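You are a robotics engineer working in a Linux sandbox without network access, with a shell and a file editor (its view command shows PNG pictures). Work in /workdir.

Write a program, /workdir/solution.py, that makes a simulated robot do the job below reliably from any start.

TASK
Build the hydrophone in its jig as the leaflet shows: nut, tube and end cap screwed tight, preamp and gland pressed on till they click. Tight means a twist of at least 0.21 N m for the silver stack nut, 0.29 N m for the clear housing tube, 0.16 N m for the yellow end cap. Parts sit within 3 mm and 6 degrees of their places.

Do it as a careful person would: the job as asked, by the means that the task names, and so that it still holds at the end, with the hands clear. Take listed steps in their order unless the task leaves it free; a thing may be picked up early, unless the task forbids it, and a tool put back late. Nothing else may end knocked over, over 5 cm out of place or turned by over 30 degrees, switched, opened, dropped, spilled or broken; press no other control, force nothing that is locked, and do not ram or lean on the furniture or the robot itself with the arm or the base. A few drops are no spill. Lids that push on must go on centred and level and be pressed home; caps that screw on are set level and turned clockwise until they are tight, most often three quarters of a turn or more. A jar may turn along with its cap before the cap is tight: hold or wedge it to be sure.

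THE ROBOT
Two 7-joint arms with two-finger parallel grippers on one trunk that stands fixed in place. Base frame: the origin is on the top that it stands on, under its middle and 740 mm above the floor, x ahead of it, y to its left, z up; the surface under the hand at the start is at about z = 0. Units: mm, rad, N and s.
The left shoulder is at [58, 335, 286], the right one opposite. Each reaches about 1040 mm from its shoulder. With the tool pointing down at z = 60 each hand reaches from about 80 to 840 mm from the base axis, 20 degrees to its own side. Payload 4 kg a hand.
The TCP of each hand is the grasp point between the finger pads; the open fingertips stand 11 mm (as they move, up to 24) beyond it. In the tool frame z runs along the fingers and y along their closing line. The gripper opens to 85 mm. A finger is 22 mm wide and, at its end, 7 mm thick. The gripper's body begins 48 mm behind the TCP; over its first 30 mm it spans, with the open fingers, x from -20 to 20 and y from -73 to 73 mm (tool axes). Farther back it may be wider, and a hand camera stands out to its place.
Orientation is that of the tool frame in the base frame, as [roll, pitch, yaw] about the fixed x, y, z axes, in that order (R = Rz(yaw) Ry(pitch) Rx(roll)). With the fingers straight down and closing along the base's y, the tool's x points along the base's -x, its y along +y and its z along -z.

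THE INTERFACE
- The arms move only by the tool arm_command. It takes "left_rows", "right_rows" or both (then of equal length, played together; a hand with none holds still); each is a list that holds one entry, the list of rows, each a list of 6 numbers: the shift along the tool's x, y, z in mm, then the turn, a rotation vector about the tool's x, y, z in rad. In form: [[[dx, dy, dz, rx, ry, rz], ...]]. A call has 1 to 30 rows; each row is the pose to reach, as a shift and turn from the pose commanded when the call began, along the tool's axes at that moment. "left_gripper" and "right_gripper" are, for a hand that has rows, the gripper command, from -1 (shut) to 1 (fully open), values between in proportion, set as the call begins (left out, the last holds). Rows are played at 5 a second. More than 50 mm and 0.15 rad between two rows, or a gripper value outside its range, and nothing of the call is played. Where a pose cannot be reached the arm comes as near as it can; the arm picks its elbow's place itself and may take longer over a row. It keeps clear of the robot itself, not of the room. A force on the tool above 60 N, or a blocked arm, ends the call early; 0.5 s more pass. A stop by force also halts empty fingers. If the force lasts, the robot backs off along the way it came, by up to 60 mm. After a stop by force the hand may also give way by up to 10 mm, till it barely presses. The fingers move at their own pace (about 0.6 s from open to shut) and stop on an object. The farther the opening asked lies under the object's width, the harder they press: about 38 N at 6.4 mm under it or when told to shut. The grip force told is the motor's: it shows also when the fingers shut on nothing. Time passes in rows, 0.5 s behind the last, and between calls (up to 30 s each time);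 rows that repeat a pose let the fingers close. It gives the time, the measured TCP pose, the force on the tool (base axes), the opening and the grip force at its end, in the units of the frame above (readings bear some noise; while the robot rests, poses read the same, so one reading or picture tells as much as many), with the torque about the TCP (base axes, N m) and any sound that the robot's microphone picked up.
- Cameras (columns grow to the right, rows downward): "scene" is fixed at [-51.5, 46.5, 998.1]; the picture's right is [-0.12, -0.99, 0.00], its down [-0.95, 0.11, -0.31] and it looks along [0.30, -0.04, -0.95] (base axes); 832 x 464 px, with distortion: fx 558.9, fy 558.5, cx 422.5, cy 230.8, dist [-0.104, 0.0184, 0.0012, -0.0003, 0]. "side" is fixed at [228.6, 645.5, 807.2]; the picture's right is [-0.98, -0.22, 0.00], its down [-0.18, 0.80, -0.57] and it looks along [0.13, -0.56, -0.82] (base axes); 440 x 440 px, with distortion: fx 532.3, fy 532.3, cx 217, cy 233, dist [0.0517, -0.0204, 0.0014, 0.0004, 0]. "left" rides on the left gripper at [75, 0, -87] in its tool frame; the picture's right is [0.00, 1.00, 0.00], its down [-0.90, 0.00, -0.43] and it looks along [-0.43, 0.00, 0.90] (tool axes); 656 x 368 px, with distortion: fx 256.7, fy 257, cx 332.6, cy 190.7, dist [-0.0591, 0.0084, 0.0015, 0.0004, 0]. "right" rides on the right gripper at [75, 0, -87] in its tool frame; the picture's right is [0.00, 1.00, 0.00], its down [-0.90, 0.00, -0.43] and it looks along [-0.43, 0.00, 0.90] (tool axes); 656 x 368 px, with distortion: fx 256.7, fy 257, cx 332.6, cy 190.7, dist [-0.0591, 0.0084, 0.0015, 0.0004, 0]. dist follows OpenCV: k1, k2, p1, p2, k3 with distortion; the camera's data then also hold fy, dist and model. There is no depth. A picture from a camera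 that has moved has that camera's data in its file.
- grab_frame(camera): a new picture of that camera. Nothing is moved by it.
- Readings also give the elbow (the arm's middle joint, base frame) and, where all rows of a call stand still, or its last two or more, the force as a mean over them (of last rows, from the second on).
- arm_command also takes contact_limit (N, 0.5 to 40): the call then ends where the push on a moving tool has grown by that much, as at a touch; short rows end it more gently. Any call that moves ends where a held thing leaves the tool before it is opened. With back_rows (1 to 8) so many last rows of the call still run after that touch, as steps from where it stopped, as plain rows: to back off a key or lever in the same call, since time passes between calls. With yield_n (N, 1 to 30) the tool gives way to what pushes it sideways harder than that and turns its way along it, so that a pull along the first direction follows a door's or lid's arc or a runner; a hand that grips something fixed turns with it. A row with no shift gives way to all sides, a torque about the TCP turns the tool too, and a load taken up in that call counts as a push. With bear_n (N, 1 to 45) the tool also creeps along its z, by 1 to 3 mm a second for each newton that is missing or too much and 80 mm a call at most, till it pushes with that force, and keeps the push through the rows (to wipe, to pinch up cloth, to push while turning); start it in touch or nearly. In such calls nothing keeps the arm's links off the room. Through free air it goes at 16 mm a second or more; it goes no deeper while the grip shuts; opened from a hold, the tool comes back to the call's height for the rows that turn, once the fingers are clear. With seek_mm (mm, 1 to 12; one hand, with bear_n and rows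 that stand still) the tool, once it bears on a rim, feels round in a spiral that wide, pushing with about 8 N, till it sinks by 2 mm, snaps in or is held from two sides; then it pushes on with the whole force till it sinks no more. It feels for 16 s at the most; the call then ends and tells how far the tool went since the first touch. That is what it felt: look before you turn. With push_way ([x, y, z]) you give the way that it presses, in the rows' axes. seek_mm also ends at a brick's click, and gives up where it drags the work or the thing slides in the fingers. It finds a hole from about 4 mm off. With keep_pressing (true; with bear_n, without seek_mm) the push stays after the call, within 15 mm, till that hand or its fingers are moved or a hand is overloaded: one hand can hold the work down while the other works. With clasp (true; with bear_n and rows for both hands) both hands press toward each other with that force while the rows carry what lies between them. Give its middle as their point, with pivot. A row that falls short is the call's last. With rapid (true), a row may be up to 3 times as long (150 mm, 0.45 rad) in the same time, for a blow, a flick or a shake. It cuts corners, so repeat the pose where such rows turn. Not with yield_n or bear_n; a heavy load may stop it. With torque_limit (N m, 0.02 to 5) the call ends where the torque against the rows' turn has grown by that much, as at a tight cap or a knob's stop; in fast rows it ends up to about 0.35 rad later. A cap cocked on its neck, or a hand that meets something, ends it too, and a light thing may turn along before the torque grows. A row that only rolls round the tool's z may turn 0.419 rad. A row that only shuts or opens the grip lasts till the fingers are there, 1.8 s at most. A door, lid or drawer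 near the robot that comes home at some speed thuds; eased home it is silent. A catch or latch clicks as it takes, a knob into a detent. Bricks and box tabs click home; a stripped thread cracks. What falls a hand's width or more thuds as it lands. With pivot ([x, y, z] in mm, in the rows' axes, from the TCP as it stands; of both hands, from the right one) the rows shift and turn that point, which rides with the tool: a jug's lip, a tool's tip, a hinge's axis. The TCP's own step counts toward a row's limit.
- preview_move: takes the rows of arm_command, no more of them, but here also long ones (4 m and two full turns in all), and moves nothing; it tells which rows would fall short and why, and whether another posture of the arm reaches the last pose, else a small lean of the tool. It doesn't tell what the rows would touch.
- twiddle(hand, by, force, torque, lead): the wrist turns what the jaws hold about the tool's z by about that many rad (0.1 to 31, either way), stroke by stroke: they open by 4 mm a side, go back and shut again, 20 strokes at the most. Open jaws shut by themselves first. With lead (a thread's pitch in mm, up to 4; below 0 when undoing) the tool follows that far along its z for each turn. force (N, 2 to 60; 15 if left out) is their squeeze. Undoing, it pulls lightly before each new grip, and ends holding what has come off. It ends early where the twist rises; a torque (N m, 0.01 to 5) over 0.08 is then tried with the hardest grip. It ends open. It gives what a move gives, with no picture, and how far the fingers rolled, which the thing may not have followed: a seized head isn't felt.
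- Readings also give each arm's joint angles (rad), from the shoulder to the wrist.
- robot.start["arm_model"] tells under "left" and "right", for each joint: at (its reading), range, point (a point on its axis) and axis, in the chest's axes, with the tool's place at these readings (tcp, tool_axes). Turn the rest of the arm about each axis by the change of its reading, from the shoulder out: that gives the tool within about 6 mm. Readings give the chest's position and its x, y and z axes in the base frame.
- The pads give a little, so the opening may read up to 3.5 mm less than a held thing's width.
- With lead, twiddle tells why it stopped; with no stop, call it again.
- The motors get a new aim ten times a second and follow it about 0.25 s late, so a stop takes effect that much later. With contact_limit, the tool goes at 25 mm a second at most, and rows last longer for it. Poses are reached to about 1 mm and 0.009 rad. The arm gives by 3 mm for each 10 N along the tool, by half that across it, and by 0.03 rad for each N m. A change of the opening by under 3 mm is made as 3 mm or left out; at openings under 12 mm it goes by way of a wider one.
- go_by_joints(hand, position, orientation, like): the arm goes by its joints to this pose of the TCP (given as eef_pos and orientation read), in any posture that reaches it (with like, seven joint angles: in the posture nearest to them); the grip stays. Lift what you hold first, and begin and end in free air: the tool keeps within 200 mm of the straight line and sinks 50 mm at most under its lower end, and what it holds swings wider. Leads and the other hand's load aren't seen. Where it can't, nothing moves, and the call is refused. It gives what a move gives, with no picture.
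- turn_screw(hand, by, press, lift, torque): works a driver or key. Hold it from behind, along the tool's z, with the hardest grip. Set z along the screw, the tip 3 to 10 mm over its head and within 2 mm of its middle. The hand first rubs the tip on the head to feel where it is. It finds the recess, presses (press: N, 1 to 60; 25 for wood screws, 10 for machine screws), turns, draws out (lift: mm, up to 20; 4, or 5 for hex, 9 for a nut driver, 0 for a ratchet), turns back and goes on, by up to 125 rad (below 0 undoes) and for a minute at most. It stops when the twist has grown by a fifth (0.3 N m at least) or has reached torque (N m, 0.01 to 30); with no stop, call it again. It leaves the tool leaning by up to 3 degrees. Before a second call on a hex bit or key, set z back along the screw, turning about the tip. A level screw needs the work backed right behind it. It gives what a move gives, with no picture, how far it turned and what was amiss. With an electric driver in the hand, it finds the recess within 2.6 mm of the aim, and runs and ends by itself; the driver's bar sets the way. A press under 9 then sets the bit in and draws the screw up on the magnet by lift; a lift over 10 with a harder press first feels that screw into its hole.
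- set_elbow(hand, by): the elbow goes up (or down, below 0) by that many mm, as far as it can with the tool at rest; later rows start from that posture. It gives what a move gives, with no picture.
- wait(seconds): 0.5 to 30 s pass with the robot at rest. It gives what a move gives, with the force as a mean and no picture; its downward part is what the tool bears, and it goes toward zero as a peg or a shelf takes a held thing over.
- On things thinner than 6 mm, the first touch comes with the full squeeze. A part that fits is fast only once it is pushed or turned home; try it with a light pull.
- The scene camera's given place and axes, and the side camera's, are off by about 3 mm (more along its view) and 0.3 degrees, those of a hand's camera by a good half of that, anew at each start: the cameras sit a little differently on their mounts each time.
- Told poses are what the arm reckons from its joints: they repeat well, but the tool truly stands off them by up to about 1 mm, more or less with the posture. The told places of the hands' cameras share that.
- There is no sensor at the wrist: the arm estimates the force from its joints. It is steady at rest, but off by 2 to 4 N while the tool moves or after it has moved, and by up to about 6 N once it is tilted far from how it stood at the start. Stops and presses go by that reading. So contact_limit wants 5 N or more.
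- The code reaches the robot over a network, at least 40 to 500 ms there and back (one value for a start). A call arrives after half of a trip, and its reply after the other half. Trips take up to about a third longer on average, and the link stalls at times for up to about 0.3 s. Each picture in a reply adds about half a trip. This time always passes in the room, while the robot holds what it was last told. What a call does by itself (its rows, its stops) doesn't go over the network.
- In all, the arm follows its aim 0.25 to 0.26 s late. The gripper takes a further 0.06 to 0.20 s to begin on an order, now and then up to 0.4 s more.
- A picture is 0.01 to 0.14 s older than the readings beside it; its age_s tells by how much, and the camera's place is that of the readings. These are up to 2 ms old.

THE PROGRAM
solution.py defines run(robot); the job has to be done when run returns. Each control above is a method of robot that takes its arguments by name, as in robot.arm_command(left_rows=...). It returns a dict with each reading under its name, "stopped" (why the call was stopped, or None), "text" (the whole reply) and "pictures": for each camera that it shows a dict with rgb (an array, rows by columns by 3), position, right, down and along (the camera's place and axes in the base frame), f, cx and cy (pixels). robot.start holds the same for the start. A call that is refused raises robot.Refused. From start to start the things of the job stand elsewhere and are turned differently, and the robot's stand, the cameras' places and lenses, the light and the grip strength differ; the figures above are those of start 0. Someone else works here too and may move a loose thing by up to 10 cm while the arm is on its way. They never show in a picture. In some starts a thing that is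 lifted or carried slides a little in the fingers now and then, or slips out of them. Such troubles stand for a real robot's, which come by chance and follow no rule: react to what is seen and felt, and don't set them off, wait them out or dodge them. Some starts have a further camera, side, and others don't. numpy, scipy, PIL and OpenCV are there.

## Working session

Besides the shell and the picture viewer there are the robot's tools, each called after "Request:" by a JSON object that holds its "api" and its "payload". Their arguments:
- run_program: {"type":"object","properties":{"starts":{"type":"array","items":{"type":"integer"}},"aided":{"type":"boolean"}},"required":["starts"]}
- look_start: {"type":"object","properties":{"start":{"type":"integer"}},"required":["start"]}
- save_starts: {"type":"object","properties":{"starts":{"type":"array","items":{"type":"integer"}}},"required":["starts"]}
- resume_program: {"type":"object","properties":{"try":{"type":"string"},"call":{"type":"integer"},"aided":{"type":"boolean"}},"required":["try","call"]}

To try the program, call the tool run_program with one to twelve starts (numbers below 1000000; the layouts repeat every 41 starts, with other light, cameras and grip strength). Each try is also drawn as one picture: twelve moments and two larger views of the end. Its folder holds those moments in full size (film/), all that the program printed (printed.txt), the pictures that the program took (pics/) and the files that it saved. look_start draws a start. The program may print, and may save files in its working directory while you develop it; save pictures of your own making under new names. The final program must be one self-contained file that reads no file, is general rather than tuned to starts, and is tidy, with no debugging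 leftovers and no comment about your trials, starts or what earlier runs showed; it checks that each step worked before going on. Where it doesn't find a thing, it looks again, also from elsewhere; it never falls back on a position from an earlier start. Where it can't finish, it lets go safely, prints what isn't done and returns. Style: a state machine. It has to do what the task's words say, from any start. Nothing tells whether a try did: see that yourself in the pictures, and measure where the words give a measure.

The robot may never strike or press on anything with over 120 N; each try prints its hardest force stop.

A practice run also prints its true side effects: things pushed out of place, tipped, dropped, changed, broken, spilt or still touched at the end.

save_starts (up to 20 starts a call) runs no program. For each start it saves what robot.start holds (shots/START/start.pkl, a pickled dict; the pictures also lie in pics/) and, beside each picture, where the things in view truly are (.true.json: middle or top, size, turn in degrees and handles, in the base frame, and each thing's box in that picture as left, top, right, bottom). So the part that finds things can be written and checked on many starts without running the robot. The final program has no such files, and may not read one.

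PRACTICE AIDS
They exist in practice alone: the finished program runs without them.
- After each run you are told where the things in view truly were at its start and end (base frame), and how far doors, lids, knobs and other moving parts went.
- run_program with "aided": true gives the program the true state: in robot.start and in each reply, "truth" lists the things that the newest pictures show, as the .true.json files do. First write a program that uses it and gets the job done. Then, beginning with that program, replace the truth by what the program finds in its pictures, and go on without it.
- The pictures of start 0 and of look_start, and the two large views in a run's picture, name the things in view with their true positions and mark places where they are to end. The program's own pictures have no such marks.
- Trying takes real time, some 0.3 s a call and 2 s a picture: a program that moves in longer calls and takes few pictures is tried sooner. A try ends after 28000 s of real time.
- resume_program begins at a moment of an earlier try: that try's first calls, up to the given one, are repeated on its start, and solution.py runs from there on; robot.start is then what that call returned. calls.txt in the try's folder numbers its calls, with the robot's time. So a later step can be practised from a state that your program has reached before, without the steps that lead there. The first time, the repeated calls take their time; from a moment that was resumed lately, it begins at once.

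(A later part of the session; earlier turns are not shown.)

```bash
cd /workdir && cat src/a_geometry.py src/b_body.py src/d_kit.py
```

```text
"""Builds the hydrophone in its jig with a two-armed robot. Units: mm, rad, N."""
import math
from collections import Counter
from contextlib import suppress
from copy import copy
from dataclasses import dataclass, field, replace
from enum import Enum, auto
from functools import cache, cached_property, lru_cache
from itertools import chain, islice, product

import cv2
import numpy as np
from scipy.optimize import least_squares
from scipy.spatial.transform import Rotation

# ---------------------------------------------------------------- geometry

UP = np.array([0.0, 0.0, 1.0])
TOOL_DOWN = np.diag([-1.0, 1.0, -1.0])
rad = math.radians


def vec(*values):
    return np.array(values, float)


def unit(v):
    return v / np.sqrt((v * v).sum(-1, keepdims=True) + 1e-24)


def turn(rotvec):
    return cv2.Rodrigues(rotvec)[0]


def rotvec_of(matrix):
    return Rotation.from_matrix(matrix).as_rotvec()


def wrap(angle):
    return (angle + math.pi) % (2 * math.pi) - math.pi


def bearing(v):
    return math.atan2(v[1], v[0])


def heading(angle):
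    return vec(math.cos(angle), math.sin(angle), 0)


def angle_between(a, b):
    return math.acos(min(max(unit(a) @ unit(b), -1), 1))


def across(direction):
    """A level direction at right angles to the given one."""
    return unit(vec(-direction[1], direction[0] + 1e-7, 0))


def shortest_turn(a, b):
    """The least rotation that takes direction a to direction b."""
    return turn(unit(np.cross(a, b) + 1e-7 * across(a)) * angle_between(a, b))


def at_height(point, z):
    return vec(point[0], point[1], z)


def hoop(radius, height, spacing):
    """Points round a circle, and the directions out from its middle."""
    angles = np.linspace(0, 2 * math.pi, max(10, round(2 * math.pi * radius / spacing)), endpoint=False)
    outward = np.column_stack([np.cos(angles), np.sin(angles), 0 * angles])
    return radius * outward + UP * height, outward


def stroke(start, end, spacing):
    """Points along a line, and its direction at each."""
    count = math.ceil(np.linalg.norm(end - start) / spacing)
    return start + (np.arange(count)[:, None] + 0.5) / count * (end - start), np.tile(unit(end - start), (count, 1))


def tool_axes(yaw, lean=0.0):
    """Fingers down, camera on the side opposite to yaw; lean > 0 lowers the camera's side."""
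    return turn(UP * yaw) @ turn(vec(0, -lean, 0)) @ TOOL_DOWN


def yaw_of(axes):
    """The yaw of a tool, once its fingers are turned straight down."""
    return bearing(-(shortest_turn(axes[:, 2], -UP) @ axes)[:, 0])


@dataclass
class Pose:
    at: np.ndarray
    axes: np.ndarray

    def to_world(self, points):
        return points @ self.axes.T + self.at

    def to_local(self, points):
        return (points - self.at) @ self.axes

    def moved(self, shift):
        return Pose(self.at + shift, self.axes)

    def towards(self, other, share):
        swing = rotvec_of(self.axes.T @ other.axes)
        return Pose(self.at + share * (other.at - self.at), self.axes @ turn(share * swing))


@dataclass
class Cylinder:
    """An obstacle between two end points."""
    foot: np.ndarray
    head: np.ndarray
    radius: float

    @staticmethod
    def standing(place, radius, top, bottom=-20.0):
        return Cylinder(at_height(place, bottom), at_height(place, top), radius)

    def points(self, spacing=12.0):
        """Points round the cylinder."""
        length = np.linalg.norm(self.head - self.foot)
        pose = Pose(self.foot, shortest_turn(UP, self.head - self.foot))
        heights = np.linspace(0, length, 2 + int(length / spacing / 2))
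        return pose.to_world(np.vstack([hoop(self.radius, height, spacing)[0] for height in heights]))

    def distance(self, points):
        half = np.linalg.norm(self.head - self.foot) / 2
        axis = unit(self.head - self.foot)
        offset = points - (self.foot + self.head) / 2
        along = offset @ axis
        out = np.sqrt(np.maximum((offset ** 2).sum(-1) - along ** 2, 0)) - self.radius
        over = np.abs(along) - half
        return np.hypot(np.maximum(out, 0), np.maximum(over, 0)) + np.minimum(np.maximum(out, over), 0)


@dataclass
class Box:
    """An obstacle with a pose and half sizes."""
    pose: Pose
    half: np.ndarray

    @staticmethod
    def between(low, high):
        low, high = vec(*low), vec(*high)
        return Box(Pose((low + high) / 2, np.eye(3)), (high - low) / 2)

    def distance(self, points):
        out = np.abs(self.pose.to_local(points)) - self.half
        return np.linalg.norm(np.maximum(out, 0), axis=-1) + np.minimum(out.max(-1), 0)


def clearance(points, obstacles, enough=40.0):
    """The least distance from the points to any obstacle; from `enough` on it is not told apart."""
    middle = (points.min(0) + points.max(0)) / 2
    spread = np.linalg.norm(points - middle, axis=1).max()
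    near = (o for o in obstacles if o.distance(middle) < spread + enough)
    return min([enough] + [float(o.distance(points).min()) for o in near])


# ---------------------------------------------------------------- the robot's body

SIDES = {"left": 1, "right": -1}
UPPER_ARM, FOREARM, WRIST_TO_TCP = 421.0, 314.5, 309.5
CAMERA_IN_TOOL = vec(75, 0, -87)
PAD_HALF, PALM, FULL_OPENING = 11.0, 46.0, 85.0
PARKED = {side: Pose(vec(350, 420 * sign, 290), tool_axes(rad(-90 * sign))) for side, sign in SIDES.items()}
PARKED_JOINTS = [-0.28, 0.25, 0.0, 1.75, 0.0, 1.15, -1.29]


def shoulder(side):
    return vec(58, 335 * SIDES[side], 286)


def tip_reach(opening):
    """How far the fingertips stand beyond the TCP."""
    return float(np.interp(opening, [0, 20, 38, 57, 70.6, 85.3], [23.7, 23.8, 22.4, 19.2, 15.8, 10.7]))


def block_points(low, high, step):
    """Points on the faces of a box."""
    ticks = [np.linspace(a, b, max(2, math.ceil((b - a) / step) + 1)) for a, b in zip(low, high)]
    grid = np.stack(np.meshgrid(*ticks, indexing="ij"), -1).reshape(-1, 3)
    return grid[(np.isclose(grid, low) | np.isclose(grid, high)).any(1)]


@cache
def finger_points(opening):
    """Points on both fingers, in the tool frame."""
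    y, tip = opening / 2, tip_reach(opening)
    one = np.vstack([block_points((-11, y, tip - 10), (11, y + 7, tip), 4),
                     block_points((-11, y, tip - 38), (11, y + 14, tip - 10), 7),
                     block_points((-17, y + 2, tip - 52), (17, y + 26, tip - 38), 9)])
    return np.vstack([one, one * vec(1, -1, 1)])


def jaw_points(opening):
    """For each finger, points round it and round its links."""
    finger = np.split(finger_points(round(opening)), 2)[0]
    link = block_points((-19, opening / 2, -75), (19, 52 + opening / 4, -50), 40)
    return [points * vec(1, side, 1) for points in (finger, link) for side in (1, -1)]


def housing_points(opening):
    """Points on the gripper's body, the camera and the wrist, in the tool frame."""
    span = 62 + 11 * opening / FULL_OPENING
    return np.vstack([block_points((-20, -span, -88), (20, span, -PALM), 14),
                      block_points((-58, -40, -135), (40, 40, -88), 18),
                      block_points((52, -20, -125), (96, 20, -78), 14),
                      block_points((-46, -50, -200), (98, 50, -135), 26),
                      block_points((-44, -44, -340), (44, 44, -200), 44)])


@cache
def hand_points(opening):
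    return np.vstack([finger_points(opening), housing_points(opening)])


@cache
def hand_envelope():
    """Points round all that the hand may take up, whatever its opening."""
    return np.vstack([block_points((-14, -54, -PALM), (14, 54, tip_reach(0)), 10), hand_points(FULL_OPENING)])


@dataclass
class Posture:
    """The arm's shape with its elbow straight up."""
    elbow: np.ndarray
    joints: np.ndarray     # the wrist's distance, bearing and height from the shoulder; its twist, bend and roll
    slack: np.ndarray      # how far the nearest joint is from its limit (below 0: out of reach)


def fold(reach):
    """The upper arm, the forearm's direction and the elbow's hinge that put the wrist there from the shoulder."""
    span = np.linalg.norm(reach, axis=-1, keepdims=True)
    hinge = unit(np.cross(UP, reach))
    along = (span ** 2 + UPPER_ARM ** 2 - FOREARM ** 2) / (2 * span)
    upper_arm = (along * reach + np.sqrt(np.maximum(UPPER_ARM ** 2 - along ** 2, 0)) * np.cross(reach, hinge)) / span
    return upper_arm, unit(reach - upper_arm), hinge


def posture(side, at, axes):
    """The posture for a tool pose, or for a whole array of them."""
    def dot(a, b):
        return np.clip((a * b).sum(-1), -1, 1)

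    fingers = axes[..., 2]
    reach = at - WRIST_TO_TCP * fingers - shoulder(side)
    upper_arm, forearm, hinge = fold(reach)
    wrist_hinge = unit(np.cross(forearm, fingers))
    x, y, height = np.moveaxis(reach, -1, 0)
    span, swing = np.linalg.norm(reach, axis=-1), np.arctan2(y, x)
    twist = np.arctan2(dot(np.cross(forearm, hinge), wrist_hinge), dot(hinge, wrist_hinge))
    bend = np.arccos(dot(forearm, fingers))
    roll = np.arctan2(-dot(wrist_hinge, axes[..., 0]), dot(wrist_hinge, axes[..., 1])) % (2 * math.pi)
    slack = np.min([(span - 256) / 60, (722 - span) / 100, 1.7 - np.abs(swing) + np.maximum(height / span - 0.7, 0) * 3,
                    2.4 - np.abs(twist), 1.98 - bend, (bend - 0.1) * 2.5,
                    (math.pi - 0.3 - np.abs(roll - math.pi)) / 2], 0)
    return Posture(shoulder(side) + upper_arm, np.stack([np.hypot(x, y), swing, height, twist, bend, roll], -1), slack)


def tool_pose(side, joints):
    """The tool pose for the joints of a posture."""
    distance, swing, height, twist, bend, roll = joints
    reach = distance * heading(swing) + UP * height
    _, forearm, hinge = fold(reach)
    axes = np.column_stack([np.cross(hinge, forearm), hinge, forearm])
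    axes = axes @ turn(UP * twist) @ turn(vec(0, bend, 0)) @ turn(-UP * roll)
    return Pose(shoulder(side) + reach + WRIST_TO_TCP * axes[:, 2], axes)


def postures(side, poses):
    return posture(side, np.array([p.at for p in poses]), np.array([p.axes for p in poses]))


def links(side, pose, elbow, margin=0.0):
    """An arm as obstacles for the other one."""
    joints = shoulder(side), elbow, pose.to_world(-WRIST_TO_TCP * UP), pose.at
    return [Cylinder(*ends, radius + margin) for *ends, radius in zip(joints, joints[1:], (55, 52, 80))]


@cache
def waiting_arm(working_side):
    """The other arm where it waits, with room to spare."""
    side, pose = next(item for item in PARKED.items() if item[0] != working_side)
    return links(side, pose, posture(side, pose.at, pose.axes).elbow, 30)


def strain(slack):
    """A cost that grows toward the arm's limits."""
    return np.maximum(0.4 - slack, 0) ** 2 * 10


# ---------------------------------------------------------------- the kit and its leaflet

@dataclass(frozen=True)
class Band:
    """A slice of a round thing, between two heights and two radii; a cone loses `taper` on its way up."""
    paint: str
    low: float
    high: float
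    inner: float
    outer: float
    taper: float = 0.0

    def corners(self):
        return [(self.inner, self.low), (self.outer, self.low), (self.outer - self.taper, self.high),
                (self.inner, self.high)]

    def lifted(self, rise):
        return replace(self, low=self.low + rise, high=self.high + rise)


@dataclass(frozen=True)
class Kind:
    """A round part. Heights count from its middle along its axis, which points up once it is fitted."""
    name: str
    bands: tuple                # what is seen of it; it is spotted by the first band's paint
    width: float                # what the pads close on
    hold: tuple                 # the heights that the pads cover when they come along the axis
    waist: tuple                # the same when they come from the side
    slants: tuple = (0,)        # angles between fingers and axis with which it can be fitted
    wall: float = 0.0           # a soft ring is pinched by its wall, at this radius
    either_way: bool = False    # both ends are alike
    stands: bool = True

    @cached_property
    def radius(self):
        return max(band.outer for band in self.bands)

    @cached_property
    def half(self):
        return max(-band.low for band in self.bands)

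    @property
    def flat(self):
        return self.half < self.radius

    @property
    def opening(self):
        """How far the fingers open to take it or let it go."""
        return min(self.width + (8 if self.wall else 16), FULL_OPENING)


def ring(name, paint, inner, outer, half, **grip):
    return Kind(name, (Band(paint, -half, half, inner, outer),), either_way=True,
                **{"width": 2 * outer, "waist": (-half, half), **grip})


SEAL = ring("seal ring", "red", 23, 28.4, 2.5, width=5, hold=(-2.5, 2.5), slants=(38,), wall=26)
SLEEVE = ring("sleeve", "blue", 3.4, 6, 22.5, hold=(6.5, 22.5), waist=(0, 20))
PIEZO = ring("piezo ring", "cream", 6.5, 17, 4, hold=(-3.2, 4))
COPPER = ring("contact ring", "copper", 6.5, 19, 2.5, hold=(-3, 2.5))
WEIGHT = ring("tail weight", "brass", 3.5, 19, 7, hold=(-5, 7))
NUT = Kind("stack nut", (Band("silver", -3.8, 7, 3.2, 13.9), Band("silver", -7, -3.8, 3.2, 11)),
           width=27.8, hold=(-4, 7), waist=(-4, 7))
PREAMP = Kind("preamp", (Band("green", -9, 7, 2, 17), Band("brass", 7, 9, 2, 5)),
              width=34, hold=(-6, 7), waist=(-9, 7))
TUBE = Kind("housing tube", (Band("dark", -56, -42, 23.3, 27.7), Band("clear", -42, 46, 23.3, 26),
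                             Band("dark", 46, 56, 22.5, 24.4)), width=53, hold=(26, 56), waist=(6, 28))
CAP = Kind("end cap", (Band("yellow", 2, 10, 5.1, 28.9), Band("yellow", -10, 2, 25, 28.9)),
           width=58, hold=(-6, 10), waist=(-10, 10))
GLAND = Kind("cable gland", (Band("black", -10.5, 3.5, 0, 9), Band("black", 3.5, 19.5, 0, 6.5, 2.8),
                             Band("gilt", -19.5, -10.5, 0, 5)),
             width=18.5, hold=(-5.5, 3.5), waist=(-8.5, 13.5), slants=(0, 90), stands=False)


@dataclass(frozen=True)
class Step:
    """One part of the build. Heights are those of the part's middle over the bench."""
    kind: Kind
    rest: float                 # how far down the hand can put it
    home: float                 # where it ends
    twist: float = 0.0          # the least twist that makes it tight (N m)
    pitch: float = 0.0
    push: float = 0.0           # the force that makes it click (N)


STEPS = (Step(SEAL, 41, 21.5), Step(SLEEVE, 56.5, 56.5),
         *(Step(kind, z, z) for kind, z in zip((PIEZO, COPPER) * 4, np.arange(38, 78, 6.5))),
         Step(WEIGHT, 87.5, 87.2), Step(NUT, 108, 101.4, twist=0.21, pitch=1.0), Step(PREAMP, 128, 117.7, push=20),
         Step(TUBE, 84.4, 80, twist=0.29, pitch=1.5), Step(CAP, 140.6, 136, twist=0.16, pitch=1.5),
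         Step(GLAND, 163, 157.2, push=24))


@dataclass(frozen=True, eq=False)
class Part:
    kind: Kind
    at: np.ndarray
    axis: np.ndarray
    belief: float = 1.0         # how well it has matched the pictures so far

    @property
    def tilt(self):
        return angle_between(self.axis, UP)

    @cached_property
    def pose(self):
        return Pose(self.at, turn(across(self.axis) * self.tilt))

    @property
    def body(self):
        return Cylinder(self.at - self.kind.half * self.axis, self.at + self.kind.half * self.axis, self.kind.radius)

    @property
    def depth(self):
        """How far its lowest point is under its middle."""
        return self.kind.half * abs(self.axis[2]) + self.kind.radius * math.sin(self.tilt)

    def points(self):
        return self.body.points()

    def seen_from(self, tool):
        return Part(self.kind, tool.to_local(self.at), self.axis @ tool.axes)

    def carried_to(self, tool):
        return Part(self.kind, tool.to_world(self.at), tool.axes @ self.axis)


BOARD_TOP, PLATE_TOP, BOSS_TOP, ROD_TOP = 9.0, 20.0, 34.0, 123.0
JIG_HALF = 49.0
BOARD_FROM, BOARD_TO = vec(-138, -300, -20), vec(162, 300, BOARD_TOP)
TABLE_FROM, TABLE_TO = vec(-385, -630), vec(330, 590)
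PEDESTALS = ((5, 170), (5, 240), (-70, 170), (-70, 240), (5, -105), (-70, -105), (-70, -175))
CROSS, PIN, BUSH = vec(90, 120, 0), vec(0, 110, 0), vec(95, -215, 0)
HOLDER_TOP = 17.0
LEAFLET_WIDTH, LEAFLET_HEIGHT, LEAFLET_SLOPE = 420.0, 297.0, rad(27)
TRAVEL_HEIGHT = 82.0      # nothing that lies loose on the bench is as high as this


@dataclass
class Bench:
    """What is known of the work place."""
    mast_top: np.ndarray        # the end of the camera mast between the arms
    jig: np.ndarray = None      # the rod's axis, at the height of the bench
    leaflet: Pose = None        # the middle of its lower edge, with z up along the sheet
    loose: list = field(default_factory=list)       # the parts that are not yet on the work
    felt: list = field(default_factory=list)        # obstacles that were felt where nothing was seen
    done: int = 0               # how many steps of the build are done
    put_on: bool = False        # the part of the present step has been let go on the work

    @property
    def step(self):
        return STEPS[self.done]

    def step_of(self, kind):
        return next(step for step in STEPS[self.done:] if step.kind is kind)

    def box(self, low, high):
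        return Box.between(self.jig + low, self.jig + high)

    def floor(self, points, margin=0.0):
        """The height of the jig, the board or the bench under the points."""
        beside = (points - self.jig)[..., :2]
        on_board = np.maximum(BOARD_FROM[:2] - beside, beside - BOARD_TO[:2]).max(-1) <= margin
        return np.where(np.abs(beside).max(-1) <= JIG_HALF + margin, PLATE_TOP, BOARD_TOP * on_board)

    def is_on_holder(self, part):
        beside = (part.at - self.jig)[:2]
        return np.linalg.norm(vec(*PEDESTALS) - beside, axis=1).min() < 6 or np.linalg.norm(CROSS[:2] - beside) < 12

    def props_up(self, part):
        """Whether there is something at the part's rim that it may lean on."""
        points = part.points()
        return not self.is_on_holder(part) and (np.ptp(self.floor(points)) > 0 or clearance(points, self.holders()) < 3)

    def laid(self, part):
        """The part as it comes to rest at its place: flat, tipped over the board's edge, or lying."""
        kind, way, rise = part.kind, unit(part.axis * vec(1, 1, 0)), abs(part.axis[2])
        if rise < 0.45:
            span = 0.85 * max(kind.half, kind.radius)
            back, front = self.floor(part.at + np.outer((-span, span), way))
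            axis = unit(2 * span * way + UP * (front - back))
            return Part(kind, at_height(part.at, (back + front) / 2 + kind.radius), axis)
        lowest = part.at + kind.radius * way * np.sign(part.axis[2])
        floor = HOLDER_TOP if rise > 0.99 and self.is_on_holder(part) else self.floor(lowest)
        return replace(part, at=at_height(part.at, floor + part.depth))

    def on_holders(self):
        """The rings as they lie on the holders that the board has for them."""
        places = [(SEAL, *CROSS[:2])] + [(PIEZO if y > 0 else COPPER, x, y) for x, y in PEDESTALS]
        return [Part(kind, self.jig + vec(x, y, HOLDER_TOP + kind.half), UP) for kind, x, y in places]

    def built(self):
        newest = [Part(self.step.kind, self.jig + UP * self.step.rest, UP)] if self.put_on else []
        return [Part(step.kind, self.jig + UP * step.home, UP) for step in STEPS[:self.done]] + newest

    def work(self):
        """What stands in the jig."""
        foot = [Cylinder.standing(self.jig, 22, BOSS_TOP, PLATE_TOP), Cylinder.standing(self.jig, 3, ROD_TOP, BOSS_TOP)]
        return foot + [part.body for part in self.built()]

    def work_top(self):
        return max(body.head[2] for body in self.work())

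    def holders(self):
        arms = [self.box(CROSS - half, CROSS + half + UP * HOLDER_TOP) for half in (vec(34, 3, 0), vec(3, 34, 0))]
        return arms + [self.box(vec(-JIG_HALF, -JIG_HALF, 0), vec(JIG_HALF, JIG_HALF, PLATE_TOP)),
                       Cylinder.standing(self.jig + PIN, 3, 22), Cylinder.standing(self.jig + BUSH, 14, 20),
                       *(Cylinder.standing(self.jig + vec(x, y, 0), 10, 20) for x, y in PEDESTALS)]

    def trunk(self):
        """The robot's stands, with the lower part of the camera mast between its arms."""
        mast_foot = vec(-20, 0, 100)
        return [Cylinder.standing(0 * UP, 58, 60), Cylinder(mast_foot, 0.4 * mast_foot + 0.6 * self.mast_top, 28),
                *(Cylinder.standing(shoulder(side), 56, 340) for side in SIDES)]

    def room(self):
        """The leaflet behind the board, the walls with the window sill, and the robot's trunk."""
        sheet = vec(40, LEAFLET_WIDTH / 2, LEAFLET_HEIGHT / 2)
        return [Box(Pose(self.leaflet.to_world(sheet * vec(1, 0, 1)), self.leaflet.axes), sheet + 3),
                self.box(vec(405, -2000, -500), vec(900, 2000, 2000)),
                self.box(vec(345, -2000, 310), vec(900, 2000, 2000)),
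                self.box(vec(-2000, -1200, -500), vec(900, -650, 2000)),
                Box.between((-70, -36, 0), (82, 36, 135)), *self.trunk()]

    def obstacles(self, but=None):
        """Everything but the floor."""
        parts = [part.body for part in self.loose if part is not but]
        return self.work() + self.holders() + self.room() + self.felt + parts

    def tall_things(self):
        return self.work() + [part.body for part in self.loose if part.points()[:, 2].max() > TRAVEL_HEIGHT - 20]

    def travel_obstacles(self):
        low_things = self.box(vec(-2000, -2000, -500), vec(2000, 2000, TRAVEL_HEIGHT - 20))
        return [low_things] + self.tall_things() + self.room()

    def is_clear(self, points, obstacles, margin):
        return (points[:, 2] - self.floor(points)).min() > 0.5 and clearance(points, obstacles, margin) >= margin
```

```bash
cd /workdir && cat src/c_arm.py src/i_hands.py
```

```text
# ---------------------------------------------------------------- moving the arms

ASTRAY = 2.5                    # a tool that ends farther than this from its aim is sent there again
LOST = 20.0                     # farther than this, the move has failed
GIVE = vec(0.15, 0.15, 0.3)     # how far the arm gives along the tool's axes (mm/N)


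class Trouble(Exception):
    """A step did not work; the job looks again and tries anew."""


def is_gripped(width, expected):
    """Whether fingers that have shut to this width hold a thing of the expected one."""
    return max(expected - 5, 2.5) < width < expected + 4


def clicks(text):
    return "snap" in text or "click" in text


def spaced(corners, step, swing=0.125):
    """Poses along a chain of corners, at most step mm apart, easing in and out."""
    costs = [max(np.linalg.norm(b.at - a.at) / step, np.linalg.norm(rotvec_of(a.axes.T @ b.axes)) / swing, 1e-6)
             for a, b in zip(corners, corners[1:])]
    marks = np.r_[0, np.cumsum(costs)]
    count = math.ceil(marks[-1] + 1) if marks[-1] > 2 else math.ceil(marks[-1])
    paces = np.ones(count)
    if marks[-1] > 2:
        paces[[0, -1]] = 0.5
    poses = []
    for mark in np.cumsum(paces) / paces.sum() * marks[-1]:
        i = min(np.searchsorted(marks, mark) - 1, len(costs) - 1)
        poses.append(corners[i].towards(corners[i + 1], (mark - marks[i]) / costs[i]))
    return poses


def straight(side, start, goal):
    """Poses on the shortest way from start to goal."""
    return spaced([start, goal], 30)


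def swept(side, start, goal):
    """Poses from start to goal with the joints turning evenly, which keeps them off their stops.
    The tool is kept from dipping on the way."""
    first, last = postures(side, [start, goal]).joints
    count = math.ceil(np.abs((last - first) / vec(30, 0.06, 30, 0.12, 0.1, 0.15)).max() + 1e-3)
    poses = [(share, tool_pose(side, first + share * (last - first))) for share in np.linspace(0, 1, count + 1)[1:]]
    return [pose.moved(UP * max(start.towards(goal, share).at[2] - pose.at[2], 0)) for share, pose in poses]


def within_reach(side, poses):
    """Whether the arm can run through the poses with its elbow up; the first may be strained."""
    shapes = postures(side, poses)
    return (shapes.slack.min() >= min(shapes.slack[0], 0) - 0.03
            and np.abs(np.diff(shapes.joints[:, 3:], axis=0)).max() < 0.7)


def find_routes(side, start, goal, points, obstacles, margin=20.0):
    """Chains of poses to the goal that are in reach and keep the points off the obstacles."""
    ends = np.array([clearance(p.to_world(points), obstacles) for p in (start, goal)])
    if ends[1] < 0:
        return
    level = max(start.at[2], goal.at[2])
    for height in [None] + [level + rise for rise in (0, 50, 100, 160, 230) if level + rise < 420]:
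        first, last = ((p if height is None else Pose(at_height(p.at, height), p.axes)) for p in (start, goal))
        for way in (straight, swept):
            poses = [start] + spaced([start, first], 25) + way(side, first, last) + spaced([last, goal], 25)
            away = np.array([[np.linalg.norm((p.at - end.at)[:2]) for end in (start, goal)] for p in poses])
            needs = np.minimum((ends + 0.1 * away - 2).min(1), margin)
            if within_reach(side, poses) and all(clearance(p.to_world(points), obstacles, margin) >= need
                                                 for p, need in zip(poses, needs)):
                yield poses


class Arm:
    """One arm with its gripper. It keeps track of the pose that was last commanded."""

    def __init__(self, robot, side, readings):
        self.robot, self.side, self.readings = robot, side, readings
        self.aim = self.pose
        self.opening = FULL_OPENING

    def read(self, name):
        return self.readings[f"{self.side}_{name}"]

    @property
    def pose(self):
        return Pose(vec(*self.read("eef_pos")), Rotation.from_euler("xyz", self.read("orientation")).as_matrix())

    @property
    def width(self):
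        return self.read("width")

    def links(self):
        return links(self.side, self.pose, vec(*self.read("elbow")))

    def call(self, name, **arguments):
        try:
            reply = getattr(self.robot, name)(**arguments)
        except self.robot.Refused as refusal:
            raise Trouble(f"{name} was refused: {refusal}") from refusal
        self.readings.update(reply)
        return reply

    def rows(self, poses):
        """The poses as shifts and turns from the present aim; the turns run on beyond half a turn."""
        rows = [np.zeros(6)]
        for pose in poses:
            swing = rotvec_of(self.aim.axes.T @ pose.axes)
            swing = min(swing, swing - 2 * math.pi * unit(swing), key=lambda s: np.linalg.norm(s - rows[-1][3:]))
            rows.append(np.r_[self.aim.to_local(pose.at), swing])
        return np.array(rows[1:])

    def can_follow(self, poses):
        """Asks the robot whether it reaches all of these poses."""
        rows = self.rows(poses)[::-max(2, math.ceil(len(poses) / 30))][::-1]
        try:
            reply = self.robot.preview_move(**{f"{self.side}_rows": [rows.tolist()]})
        except self.robot.Refused:
            return False
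        return "fall short" not in reply["text"]

    def play(self, poses, opening=None, **options):
        """Plays the poses; returns the last reply, which may tell of a stop."""
        while True:
            rows = self.rows(poses[:30])
            leaps = np.linalg.norm(np.diff(rows[:, 3:], axis=0), axis=1) > 0.148
            rows = rows[:leaps.argmax() + 1] if leaps.any() else rows
            if opening is not None:
                self.opening = float(np.clip(opening, 0, FULL_OPENING))
                options[f"{self.side}_gripper"] = 2 * self.opening / FULL_OPENING - 1
            reply = self.call("arm_command", **{f"{self.side}_rows": [rows.tolist()]}, **options)
            self.aim, poses = poses[len(rows) - 1], poses[len(rows):]
            miss = np.linalg.norm(self.pose.at - self.aim.at)
            if reply["stopped"] or miss > (LOST if poses else ASTRAY) or "bear_n" in options:
                self.aim = self.pose
                return reply
            if not poses:
                self.aim = self.aim.towards(self.pose, 0.2)
                return reply

    def run(self, corners, step=40.0, opening=None):
        """Goes through the corners in free air."""
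        for _ in range(2):
            reply = self.play(spaced([self.aim] + corners, step), opening)
            miss = np.linalg.norm(self.pose.at - corners[-1].at)
            if reply["stopped"] or miss > LOST:
                raise Trouble(reply["stopped"] or f"the {self.side} hand fell short of its aim")
            if miss <= ASTRAY:
                return
            corners = corners[-1:]

    def feel(self, goal, step=4.0, limit=6.0):
        """Goes gently toward the goal; tells whether it touched something on the way."""
        reply = self.play(spaced([self.aim, goal], step), contact_limit=limit)
        if "left the tool" in (reply["stopped"] or ""):
            raise Trouble(reply["stopped"])
        return bool(reply["stopped"])

    def grip(self, opening):
        self.play([self.aim] * 2, opening)

    def press(self, force, seconds, **options):
        """Bears straight down with that force, then eases off; returns what the robot told of it."""
        way = self.aim.axes.T @ -UP
        reply = self.play([self.aim] * round(5 * seconds), bear_n=force, push_way=way.tolist(), **options)
        rest = self.pose
        self.aim = rest.moved(rest.axes @ (GIVE * way) * force * (not reply["stopped"]))
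        self.play([rest] * 2)
        return reply["text"]


# ---------------------------------------------------------------- both hands on the bench

def loaded_hand(load):
    """Points round the hand and the part that it holds, if any, in the tool frame."""
    return hand_envelope() if load is None else np.vstack([hand_envelope(), load.points()])


class Hands:
    """Moves the two arms about the bench, one at a time, while the other waits at its side."""

    def __init__(self, robot, bench):
        readings = dict(robot.start)
        self.arms = {side: Arm(robot, side, readings) for side in SIDES}
        self.bench = bench

    def other(self, arm):
        return next(other for other in self.arms.values() if other is not arm)

    def nearest(self, place):
        return self.arms["left" if place[1] > 0 else "right"]

    def tools(self):
        return {side: arm.aim for side, arm in self.arms.items()}

    def unwind(self, arm):
        """Takes the arm to its waiting place by its joints, whatever posture it is in."""
        pose = PARKED[arm.side]
        arm.call("go_by_joints", hand=arm.side, position=pose.at.tolist(), like=PARKED_JOINTS,
                 orientation=Rotation.from_matrix(pose.axes).as_euler("xyz").tolist())
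        arm.aim = arm.pose

    def park(self, arm):
        if np.linalg.norm(arm.aim.at - PARKED[arm.side].at) > 10 and not self.move(arm, PARKED[arm.side]):
            arm.run([arm.aim.moved(UP * max(PARKED[arm.side].at[2] - arm.aim.at[2], 1))])
            self.unwind(arm)

    def travel(self, arm, goal, load=None, opening=None):
        """Takes the hand to the goal after the other has made room; tells whether there was a way."""
        self.park(self.other(arm))
        if self.move(arm, goal, load, opening):
            return True
        for yaw in (90, 180, 270):
            halfway = Pose(vec(370, 200 * SIDES[arm.side], 280), tool_axes(rad(yaw)))
            if any(self.routes(arm, halfway, goal, load)) and self.move(arm, halfway, load):
                return self.move(arm, goal, load, opening)
        return False

    def routes(self, arm, start, goal, load):
        obstacles = self.bench.travel_obstacles() + self.other(arm).links()
        return find_routes(arm.side, start, goal, loaded_hand(load), obstacles)

    def rise(self, arm, load=None, step=25.0):
        """Goes straight up till the hand and its load are over all that stands near."""
        points, obstacles = arm.aim.to_world(loaded_hand(load)), self.bench.tall_things()
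        lift = max(TRAVEL_HEIGHT - points[:, 2].min(), 0)
        while clearance(points + UP * lift, obstacles) < 12:
            lift += 4
        if lift > 3:
            arm.run([arm.aim.moved(UP * lift)], step)

    def move(self, arm, goal, load=None, opening=None):
        for route in islice(self.routes(arm, arm.aim, goal, load), 3):
            if arm.can_follow(route):
                arm.run(route, 40 if load is None else 32, opening)
                self.raise_elbow(arm)
                return True
        return False

    def raise_elbow(self, arm):
        sag = posture(arm.side, arm.aim.at, arm.aim.axes).elbow[2] - arm.read("elbow")[2]
        if sag > 45:
            arm.call("set_elbow", hand=arm.side, by=float(sag))
```

```bash
cd /workdir && cat src/j_job.py
```

```text
# ---------------------------------------------------------------- the job

TWIST_MARGIN = 1.65       # screwed parts are tightened to this many times their least twist
SEATED = 2.0              # a part within this distance of its height is home
MOST_TROUBLES = 14        # in one step of the build


class State(Enum):
    SURVEY = auto()       # find the board, check the cameras, find the parts
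    CHOOSE = auto()       # choose the next part
    SEARCH = auto()       # look all over the bench for a part that is missing
    LOOK = auto()         # look at the part from close by
    PICK = auto()         # take it
    STAGE = auto()        # set it down again, to take it in a better way
    FIT = auto()          # put it on the work
    SCREW = auto()        # turn it till it is tight
    PRESS = auto()        # press it home with the fingertips
    CHECK = auto()        # see that it sits in its place
    RECOVER = auto()      # get clear after a trouble
    LEAVE = auto()        # let go and take the hands away
    END = auto()


class Job:
    """The state machine: each state is a method that returns the next state."""

    def __init__(self, robot):
        self.bench = Bench(vec(*robot.start["pictures"]["scene"]["position"]))
        self.hands = Hands(robot, self.bench)
        self.eyes = Eyes(robot, self.hands.arms, self.bench)
        self.rods = {}                      # the work's axis as each hand sees it
        self.arm = self.hands.arms["left"]
        self.held = None                    # the part in that arm's hand, in the tool frame
        self.grip_width = None              # the fingers' opening on it
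        self.tube_first = True              # a lying tube may roll away, so it is stood up before the build
        self.begin_step()

    def begin_step(self):
        self.part = None                    # the part of this step, where it was last known to be
        self.lay = None                     # how to set it down, if it can't go on directly
        self.height = None                  # how high it sits on the work
        self.fast = False                   # it has been screwed tight or pressed home
        self.last_seen = self.bench.jig     # where it was last seen for certain
        self.unsearched = []                # the cameras and places that a search for it has yet to try
        self.leads, self.mistaken = [], []  # what looked like it: not yet looked at, and not borne out
        self.viewpoints, self.tried, self.troubles = [], [], 0

    @property
    def kind(self):
        return TUBE if self.tube_first else self.bench.step.kind

    def run(self):
        state = State.SURVEY
        while state is not State.END:
            try:
                state = getattr(self, state.name.lower())()
            except (Trouble, ArithmeticError, ValueError, cv2.error) as trouble:
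                print(f"{state.name}: {trouble}")
                self.troubles += 1
                state = State.RECOVER if self.troubles < MOST_TROUBLES else State.LEAVE
        left = [step.kind.name for step in STEPS[self.bench.done:]]
        print(f"Not done: {', '.join(left)}." if left else "The hydrophone is built.")

    # ---- finding the part

    def survey(self):
        bench, eyes = self.bench, self.eyes
        for arm in self.hands.arms.values():
            self.hands.unwind(arm)
        camera = eyes.find_bench()
        overview = eyes.grab(camera)
        for self.arm in self.hands.arms.values():
            side = self.arm.side
            views = [eyes.grab(side) for pose in survey_poses(bench, side) if self.hands.travel(self.arm, pose)]
            eyes.mounts[side], rod = calibrate(views, bench.jig, 20)
            if not self.rods:
                bench.jig = rod
                if camera in eyes.fixed:
                    with suppress(Trouble):
                        eyes.mounts[camera], _ = calibrate([overview], rod, 0.3)
                bench.leaflet = find_leaflet(overview, rod) or bench.leaflet
                bench.loose = bench.on_holders()
                take_stock(bench, [eyes.of_bench(overview)], rod, math.inf)
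            take_stock(bench, [eyes.of_bench(view) for view in views[1:-1]], rod, math.inf)
            self.rods[side] = rod
        self.begin_step()
        return State.CHOOSE

    def choose(self):
        if self.bench.done == len(STEPS):
            return State.LEAVE
        parts = [part for part in self.bench.loose if part.kind is self.kind]
        if not parts:
            return State.SEARCH
        parts.sort(key=lambda part: np.linalg.norm(part.at - self.bench.jig))
        self.part = parts[self.troubles // 3 % len(parts)]
        return State.LOOK

    def view(self, target, liked_axes, slant):
        """A picture of the target from a side that has not been tried, by the working hand if it gets there."""
        for self.arm in (self.arm, self.hands.other(self.arm)):
            for pose in islice(view_poses(self.bench, self.arm.side, target, liked_axes, slant, self.viewpoints[-3:]), 12):
                if self.hands.travel(self.arm, pose, opening=FULL_OPENING):
                    self.viewpoints.append(pose.to_world(CAMERA_IN_TOOL))
                    return self.eyes.grab(self.arm.side)
        raise Trouble("no hand finds a place to look from")

    def search_view(self, source):
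        """A picture by that fixed camera, or by a hand of that place."""
        if isinstance(source, str):
            for self.arm in self.hands.arms.values():
                self.hands.park(self.arm)
            return self.eyes.grab(source)
        self.arm = self.hands.nearest(source)
        return self.view(at_height(source, 80), self.arm.aim.axes, rad(15))

    def search(self):
        """Looks over the bench, outward from where the part was last seen, till something is much like it."""
        bench = self.bench
        if not (self.leads or self.unsearched):
            places = bench.jig + flat_grid((-200, -440), (201, 441), 200, 0).reshape(-1, 3)
            self.unsearched = [*self.eyes.fixed, self.last_seen,
                               *sorted(places, key=lambda place: np.linalg.norm(place - self.last_seen))]
        while self.unsearched and not any(lead.belief > SURE for lead in self.leads):
            view = self.eyes.of_bench(self.search_view(self.unsearched.pop(0)))
            view = view.without(part.points() for part in bench.loose)
            for score, part in spot(bench, view, self.kind, bench.jig, math.inf):
                lead = replace(part, belief=score + 0.1 * (np.linalg.norm((part.at - self.last_seen)[:2]) < 120))
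                if is_credible(bench, lead) and not any(overlap(lead, known) for known in bench.loose + self.mistaken):
                    self.leads.append(lead)
        if not self.leads:
            self.mistaken, bench.loose = [], [part for part in bench.loose if part.belief > SURE or part.kind is TUBE]
            raise Trouble(f"the {self.kind.name} is nowhere to be seen")
        *others, self.part = sorted(self.leads, key=lambda lead: lead.belief)
        self.leads = [lead for lead in others if not overlap(lead, self.part)][-4:]
        bench.loose.append(self.part)
        return State.LOOK

    def look(self):
        kind, place = self.kind, self.part.at
        grasp, _ = next(self.picks(), (None, None))
        self.arm = self.hands.arms[grasp.side] if grasp else self.hands.nearest(place)
        liked_axes = grasp.pose.axes if grasp else self.arm.aim.axes
        views = [self.eyes.of_bench(self.view(place, liked_axes, rad(22))) for _ in range(2)]
        parts = [part for part in take_stock(self.bench, views, place, 135, kind)
                 if part.kind is kind and np.linalg.norm(part.at - place) < 40]
        if not parts:
            self.bench.loose = [part for part in self.bench.loose if part is not self.part]
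            self.mistaken.append(self.part)
            raise Trouble(f"the {kind.name} is not where it was seen")
        self.part = min(parts, key=lambda part: np.linalg.norm(part.at - place))
        self.last_seen, self.leads, self.unsearched = self.part.at, [], []
        if self.tube_first and self.part.tilt < rad(10):
            self.tube_first = False
            self.begin_step()
            return State.CHOOSE
        return State.PICK

    # ---- taking it

    def picks(self):
        """Ways to take the part; those like one that has been tried come last."""
        def is_tried(grasp):
            return any(np.linalg.norm(pose.at - grasp.pose.at) < 12
                       and np.linalg.norm(rotvec_of(pose.axes.T @ grasp.pose.axes)) < rad(25) for pose in self.tried)

        again = []
        for grasp, lay in plan_picks(self.bench, self.part, self.hands.tools()):
            if is_tried(grasp):
                again.append((grasp, lay))
            else:
                yield grasp, lay
        yield from again

    def pick(self):
        kind = self.kind
        for grasp, self.lay in islice(self.picks(), 12):
            self.arm = arm = self.hands.arms[grasp.side]
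            self.tried.append(grasp.pose)
            if self.hands.travel(arm, grasp.hover) and arm.can_follow(spaced([arm.aim, grasp.pose], 20)):
                break
        else:
            raise Trouble(f"no hand gets at the {kind.name}")
        found = find_again(self.eyes.of_bench(self.eyes.grab(arm.side)), grasp.pinch.part)
        if found is None:
            raise Trouble(f"the {kind.name} has moved")
        shift = (found.at - grasp.pinch.part.at) * vec(1, 1, 0)
        goal = grasp.pose.moved(shift)
        arm.run([grasp.hover.moved(shift)], opening=grasp.pinch.opening)
        if arm.feel(goal, 5):
            if np.linalg.norm(arm.pose.at - goal.at) > 3:
                raise Trouble(f"the hand met something on its way to the {kind.name}")
            arm.run([arm.aim.moved(UP * 0.7)])
        miss = arm.pose.to_local(goal.at) * vec(1, 0, 1)
        arm.grip(0)
        if not is_gripped(arm.width, grasp.pinch.width):
            arm.grip(grasp.pinch.opening)
            raise Trouble(f"the fingers did not get the {kind.name}")
        self.held, self.grip_width = replace(grasp.held, at=grasp.held.at + miss), arm.width
        self.bench.loose.remove(self.part)
        self.hands.rise(arm, self.held, 16)
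        if self.tube_first:
            self.lay = self.lay or Lay.UPRIGHT
        return State.STAGE if self.lay else State.FIT

    def reach(self, poses, opening=None):
        """Takes the hand to the first of the poses that there is a way to; None if there is no such pose."""
        return next((pose for pose in poses if self.hands.travel(self.arm, pose, self.held, opening)), None)

    def see_held(self):
        """Looks how the part sits in the hand; returns the picture, with the part marked as hiding things."""
        if not is_gripped(self.arm.width, self.grip_width):
            raise Trouble(f"the {self.kind.name} is not in the hand as it was taken")
        view = self.eyes.grab(self.arm.side)
        self.held = find_held(view, self.arm.pose, self.held)
        return view.without([self.held.carried_to(self.arm.pose).points()])

    def let_go(self):
        self.part, self.held = self.held.carried_to(self.arm.pose), None
        self.last_seen = self.part.at
        self.arm.grip(self.grip_width + self.part.kind.opening - self.part.kind.width)

    def feel_for_floor(self):
        """Lowers the hand till it or its part touches something; returns how far over the floor that is."""
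        def gap():
            points = self.arm.pose.to_world(np.vstack([finger_points(round(self.grip_width)), self.held.points()]))
            return (points[:, 2] - self.bench.floor(points)).min()

        if not self.arm.feel(self.arm.aim.moved(-UP * (gap() - 10)), 5):
            self.arm.feel(self.arm.aim.moved(-UP * 15), 2)
        return gap()

    def stage(self):
        bench, arm = self.bench, self.arm
        request = bench, self.part, arm.side, self.held
        poses = chain(useful_set_downs(*request, self.lay, self.hands.tools()) if self.lay is not Lay.ANYHOW else (),
                      *(islice(set_down_poses(*request, lay), 5) for lay in (self.lay, Lay.ANYHOW)))
        pose = self.reach(raised(pose, loaded_hand(self.held), TRAVEL_HEIGHT) for pose in poses)
        if pose:
            planned = self.held.carried_to(pose)
            self.see_held()
            if angle_between(self.held.carried_to(pose).axis, planned.axis) < rad(20):
                arm.run([holding(self.held, pose.axes, planned.at, planned.axis)])
        if self.feel_for_floor() > 6 and pose:
            bench.felt.append(Cylinder.standing(self.held.carried_to(arm.pose).at, 30, 40))
            raise Trouble(f"the {self.kind.name} met something on its way down")
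        self.let_go()
        self.part = bench.laid(self.part)
        bench.loose.append(self.part)
        self.hands.rise(arm)
        self.troubles += 1
        return State.LOOK if self.troubles < MOST_TROUBLES else State.LEAVE

    # ---- putting it on

    def fit(self):
        bench, arm, step = self.bench, self.arm, self.bench.step
        if not self.reach(islice(fit_poses(bench, arm.side, self.held, arm.aim), 8)):
            raise Trouble(f"there is no way to the work with the {step.kind.name}")
        for _ in range(3):
            view = self.see_held()
            slant = math.degrees(angle_between(self.held.axis, -UP))
            if min(abs(slant - allowed) for allowed in step.kind.slants) > 10:
                raise Trouble(f"the {step.kind.name} has swung in the fingers")
            rod = find_rod(view, bench.done, self.rods[arm.side])
            entry = holding(self.held, arm.aim.axes, rod + UP * entry_height(bench, step.kind), UP)
            correction = np.linalg.norm(entry.at - arm.aim.at)
            arm.run([entry])
            if correction < 4:
                break
        self.lower()
        if step.push:
            self.fast = clicks(arm.press(step.push, 2))
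        self.let_go()
        self.height, bench.put_on = self.part.at[2], True
        if step.twist:
            return State.SCREW
        self.hands.rise(arm)
        return State.CHECK

    def lower(self):
        """Feels the held part down onto the work; where it catches on a rim, it feels round for the way on."""
        arm, step = self.arm, self.bench.step

        def height():
            return self.held.carried_to(arm.pose).at[2]

        lowest = step.rest - 4
        if step.kind.slants == (0,):
            lowest = max(lowest, height() - arm.pose.at[2] + ROD_TOP - PALM + 4)
        for _ in range(4):
            if not arm.feel(arm.aim.moved(UP * (lowest - height())), 2) or height() < step.rest + 3:
                return
            if step.kind.wall:
                break
            arm.press(7, 1, seek_mm=3)
            if height() < max(lowest, step.rest) + 3:
                return
        raise Trouble(f"the {step.kind.name} does not go on")

    def over_work(self, height):
        """The hand upright on the work's axis at that height, turned as it is but away from the wrist's stops."""
        roll = self.arm.read("joint angles")[6]
        yaw = yaw_of(self.arm.aim.axes) + SIDES[self.arm.side] * (roll - np.clip(roll, -2, 2))
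        return Pose(self.rods[self.arm.side] + UP * height, tool_axes(yaw))

    def screw(self):
        arm, step, kind = self.arm, self.bench.step, self.bench.step.kind
        if np.linalg.norm((arm.aim.at - self.bench.jig)[:2]) > 10 or arm.aim.axes[2, 2] > -0.95:
            poses = upright_poses(arm.side, self.bench.jig + UP * (self.bench.work_top() + 45), arm.aim)
            if not self.reach(poses[:6], kind.opening):
                raise Trouble("the hand finds no way to the work")
        to_go = (self.height - step.home + 4) / step.pitch * 2 * math.pi
        while not self.fast:
            if to_go < 0:
                raise Trouble(f"the {kind.name} does not get tight")
            arm.run([self.over_work(self.height + kind.hold[0] + tip_reach(kind.width))], 10, kind.opening)
            self.hands.raise_elbow(arm)
            reply = arm.call("twiddle", hand=arm.side, by=8, force=15, lead=step.pitch, torque=TWIST_MARGIN * step.twist)
            arm.aim = arm.pose
            rolled = reply["fingers rolled"]
            to_go -= max(rolled, 1)
            self.height = max(self.height - rolled * step.pitch / (2 * math.pi), step.home)
            self.fast = "torque asked for" in (reply["stopped"] or "") and rolled < 1.5
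        arm.run([self.over_work(arm.aim.at[2])], 10, kind.opening)
        self.hands.rise(arm)
        return State.CHECK

    def press(self):
        """Presses the part home with the fingertips: shut on a top, or on both sides of a ring."""
        bench, arm, step, kind = self.bench, self.arm, self.bench.step, self.bench.step.kind
        opening = 0 if step.push else max(2 * kind.radius - 10, 9)
        lean = rad(38) if step.home + kind.half < ROD_TOP - 60 else 0
        down = vec(math.sin(lean), 0, math.cos(lean))
        under_tips = Part(kind, vec(PAD_HALF * bool(lean), 0, tip_reach(opening)) + kind.half * down, -down)
        pose = self.reach(islice(fit_poses(bench, arm.side, under_tips, arm.aim), 8), opening)
        if not pose:
            raise Trouble("the hand finds no way to the work")
        rod = self.rods[arm.side]
        arm.run([holding(under_tips, pose.axes, rod + UP * entry_height(bench, kind), UP)])
        arm.feel(holding(under_tips, pose.axes, rod + UP * (step.home - 3), UP), 3)
        arm.press(1.35 * step.push or 8, 3)
        self.fast = True
        self.hands.rise(arm)
        return State.CHECK

    def check(self):
        bench, step = self.bench, self.bench.step
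        views = (self.view(bench.jig + UP * step.home, self.arm.aim.axes, rad(42)) for _ in range(3))
        part = next(filter(None, (find_on_work(view, bench.done, self.rods[self.arm.side]) for view in views)), None)
        if part is None:
            bench.put_on = self.fast = False
            raise Trouble(f"the {step.kind.name} is not on the work")
        self.height = part.at[2]
        home = abs(self.height - step.home) < SEATED and part.tilt < rad(5)
        if home and (self.fast or not (step.twist or step.push)):
            bench.done, bench.put_on = bench.done + 1, False
            self.begin_step()
            return State.CHOOSE
        self.fast = False
        self.troubles += 1
        if self.troubles >= MOST_TROUBLES:
            raise Trouble(f"the {step.kind.name} sits {self.height - step.home:.1f} mm high")
        return State.SCREW if step.twist else State.PRESS

    # ---- getting clear

    def recover(self):
        arm, bench = self.arm, self.bench
        arm.aim = arm.pose
        if len(self.rods) < len(SIDES):
            self.rods = {}
            return State.SURVEY
        dropped = False
        if self.held:
            arm.grip(0)
            dropped = not is_gripped(arm.width, self.grip_width)
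        if dropped:
            self.last_seen, self.held = self.held.carried_to(arm.pose).at, None
            bench.put_on = not self.tube_first and np.linalg.norm((self.last_seen - bench.jig)[:2]) < 30
        self.hands.rise(arm, self.held)
        if self.held:
            self.lay = Lay.UPRIGHT if self.kind.stands else Lay.LYING
            return State.STAGE
        if self.tube_first and self.troubles > MOST_TROUBLES / 2:
            self.tube_first = False
            self.begin_step()
            return State.CHOOSE
        return State.CHECK if bench.put_on else State.SEARCH if dropped else State.CHOOSE

    def leave(self):
        self.arm.aim = self.arm.pose
        if self.held:
            with suppress(Trouble):
                self.lay = Lay.ANYHOW
                self.hands.rise(self.arm, self.held)
                self.stage()
        if self.held:
            with suppress(Trouble):
                self.feel_for_floor()
            self.let_go()
        for arm in (self.arm, self.hands.other(self.arm)) if self.bench.leaflet else ():
            with suppress(Trouble):
                self.hands.rise(arm)
                self.hands.park(arm)
        return State.END


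def run(robot):
    Job(robot).run()
```

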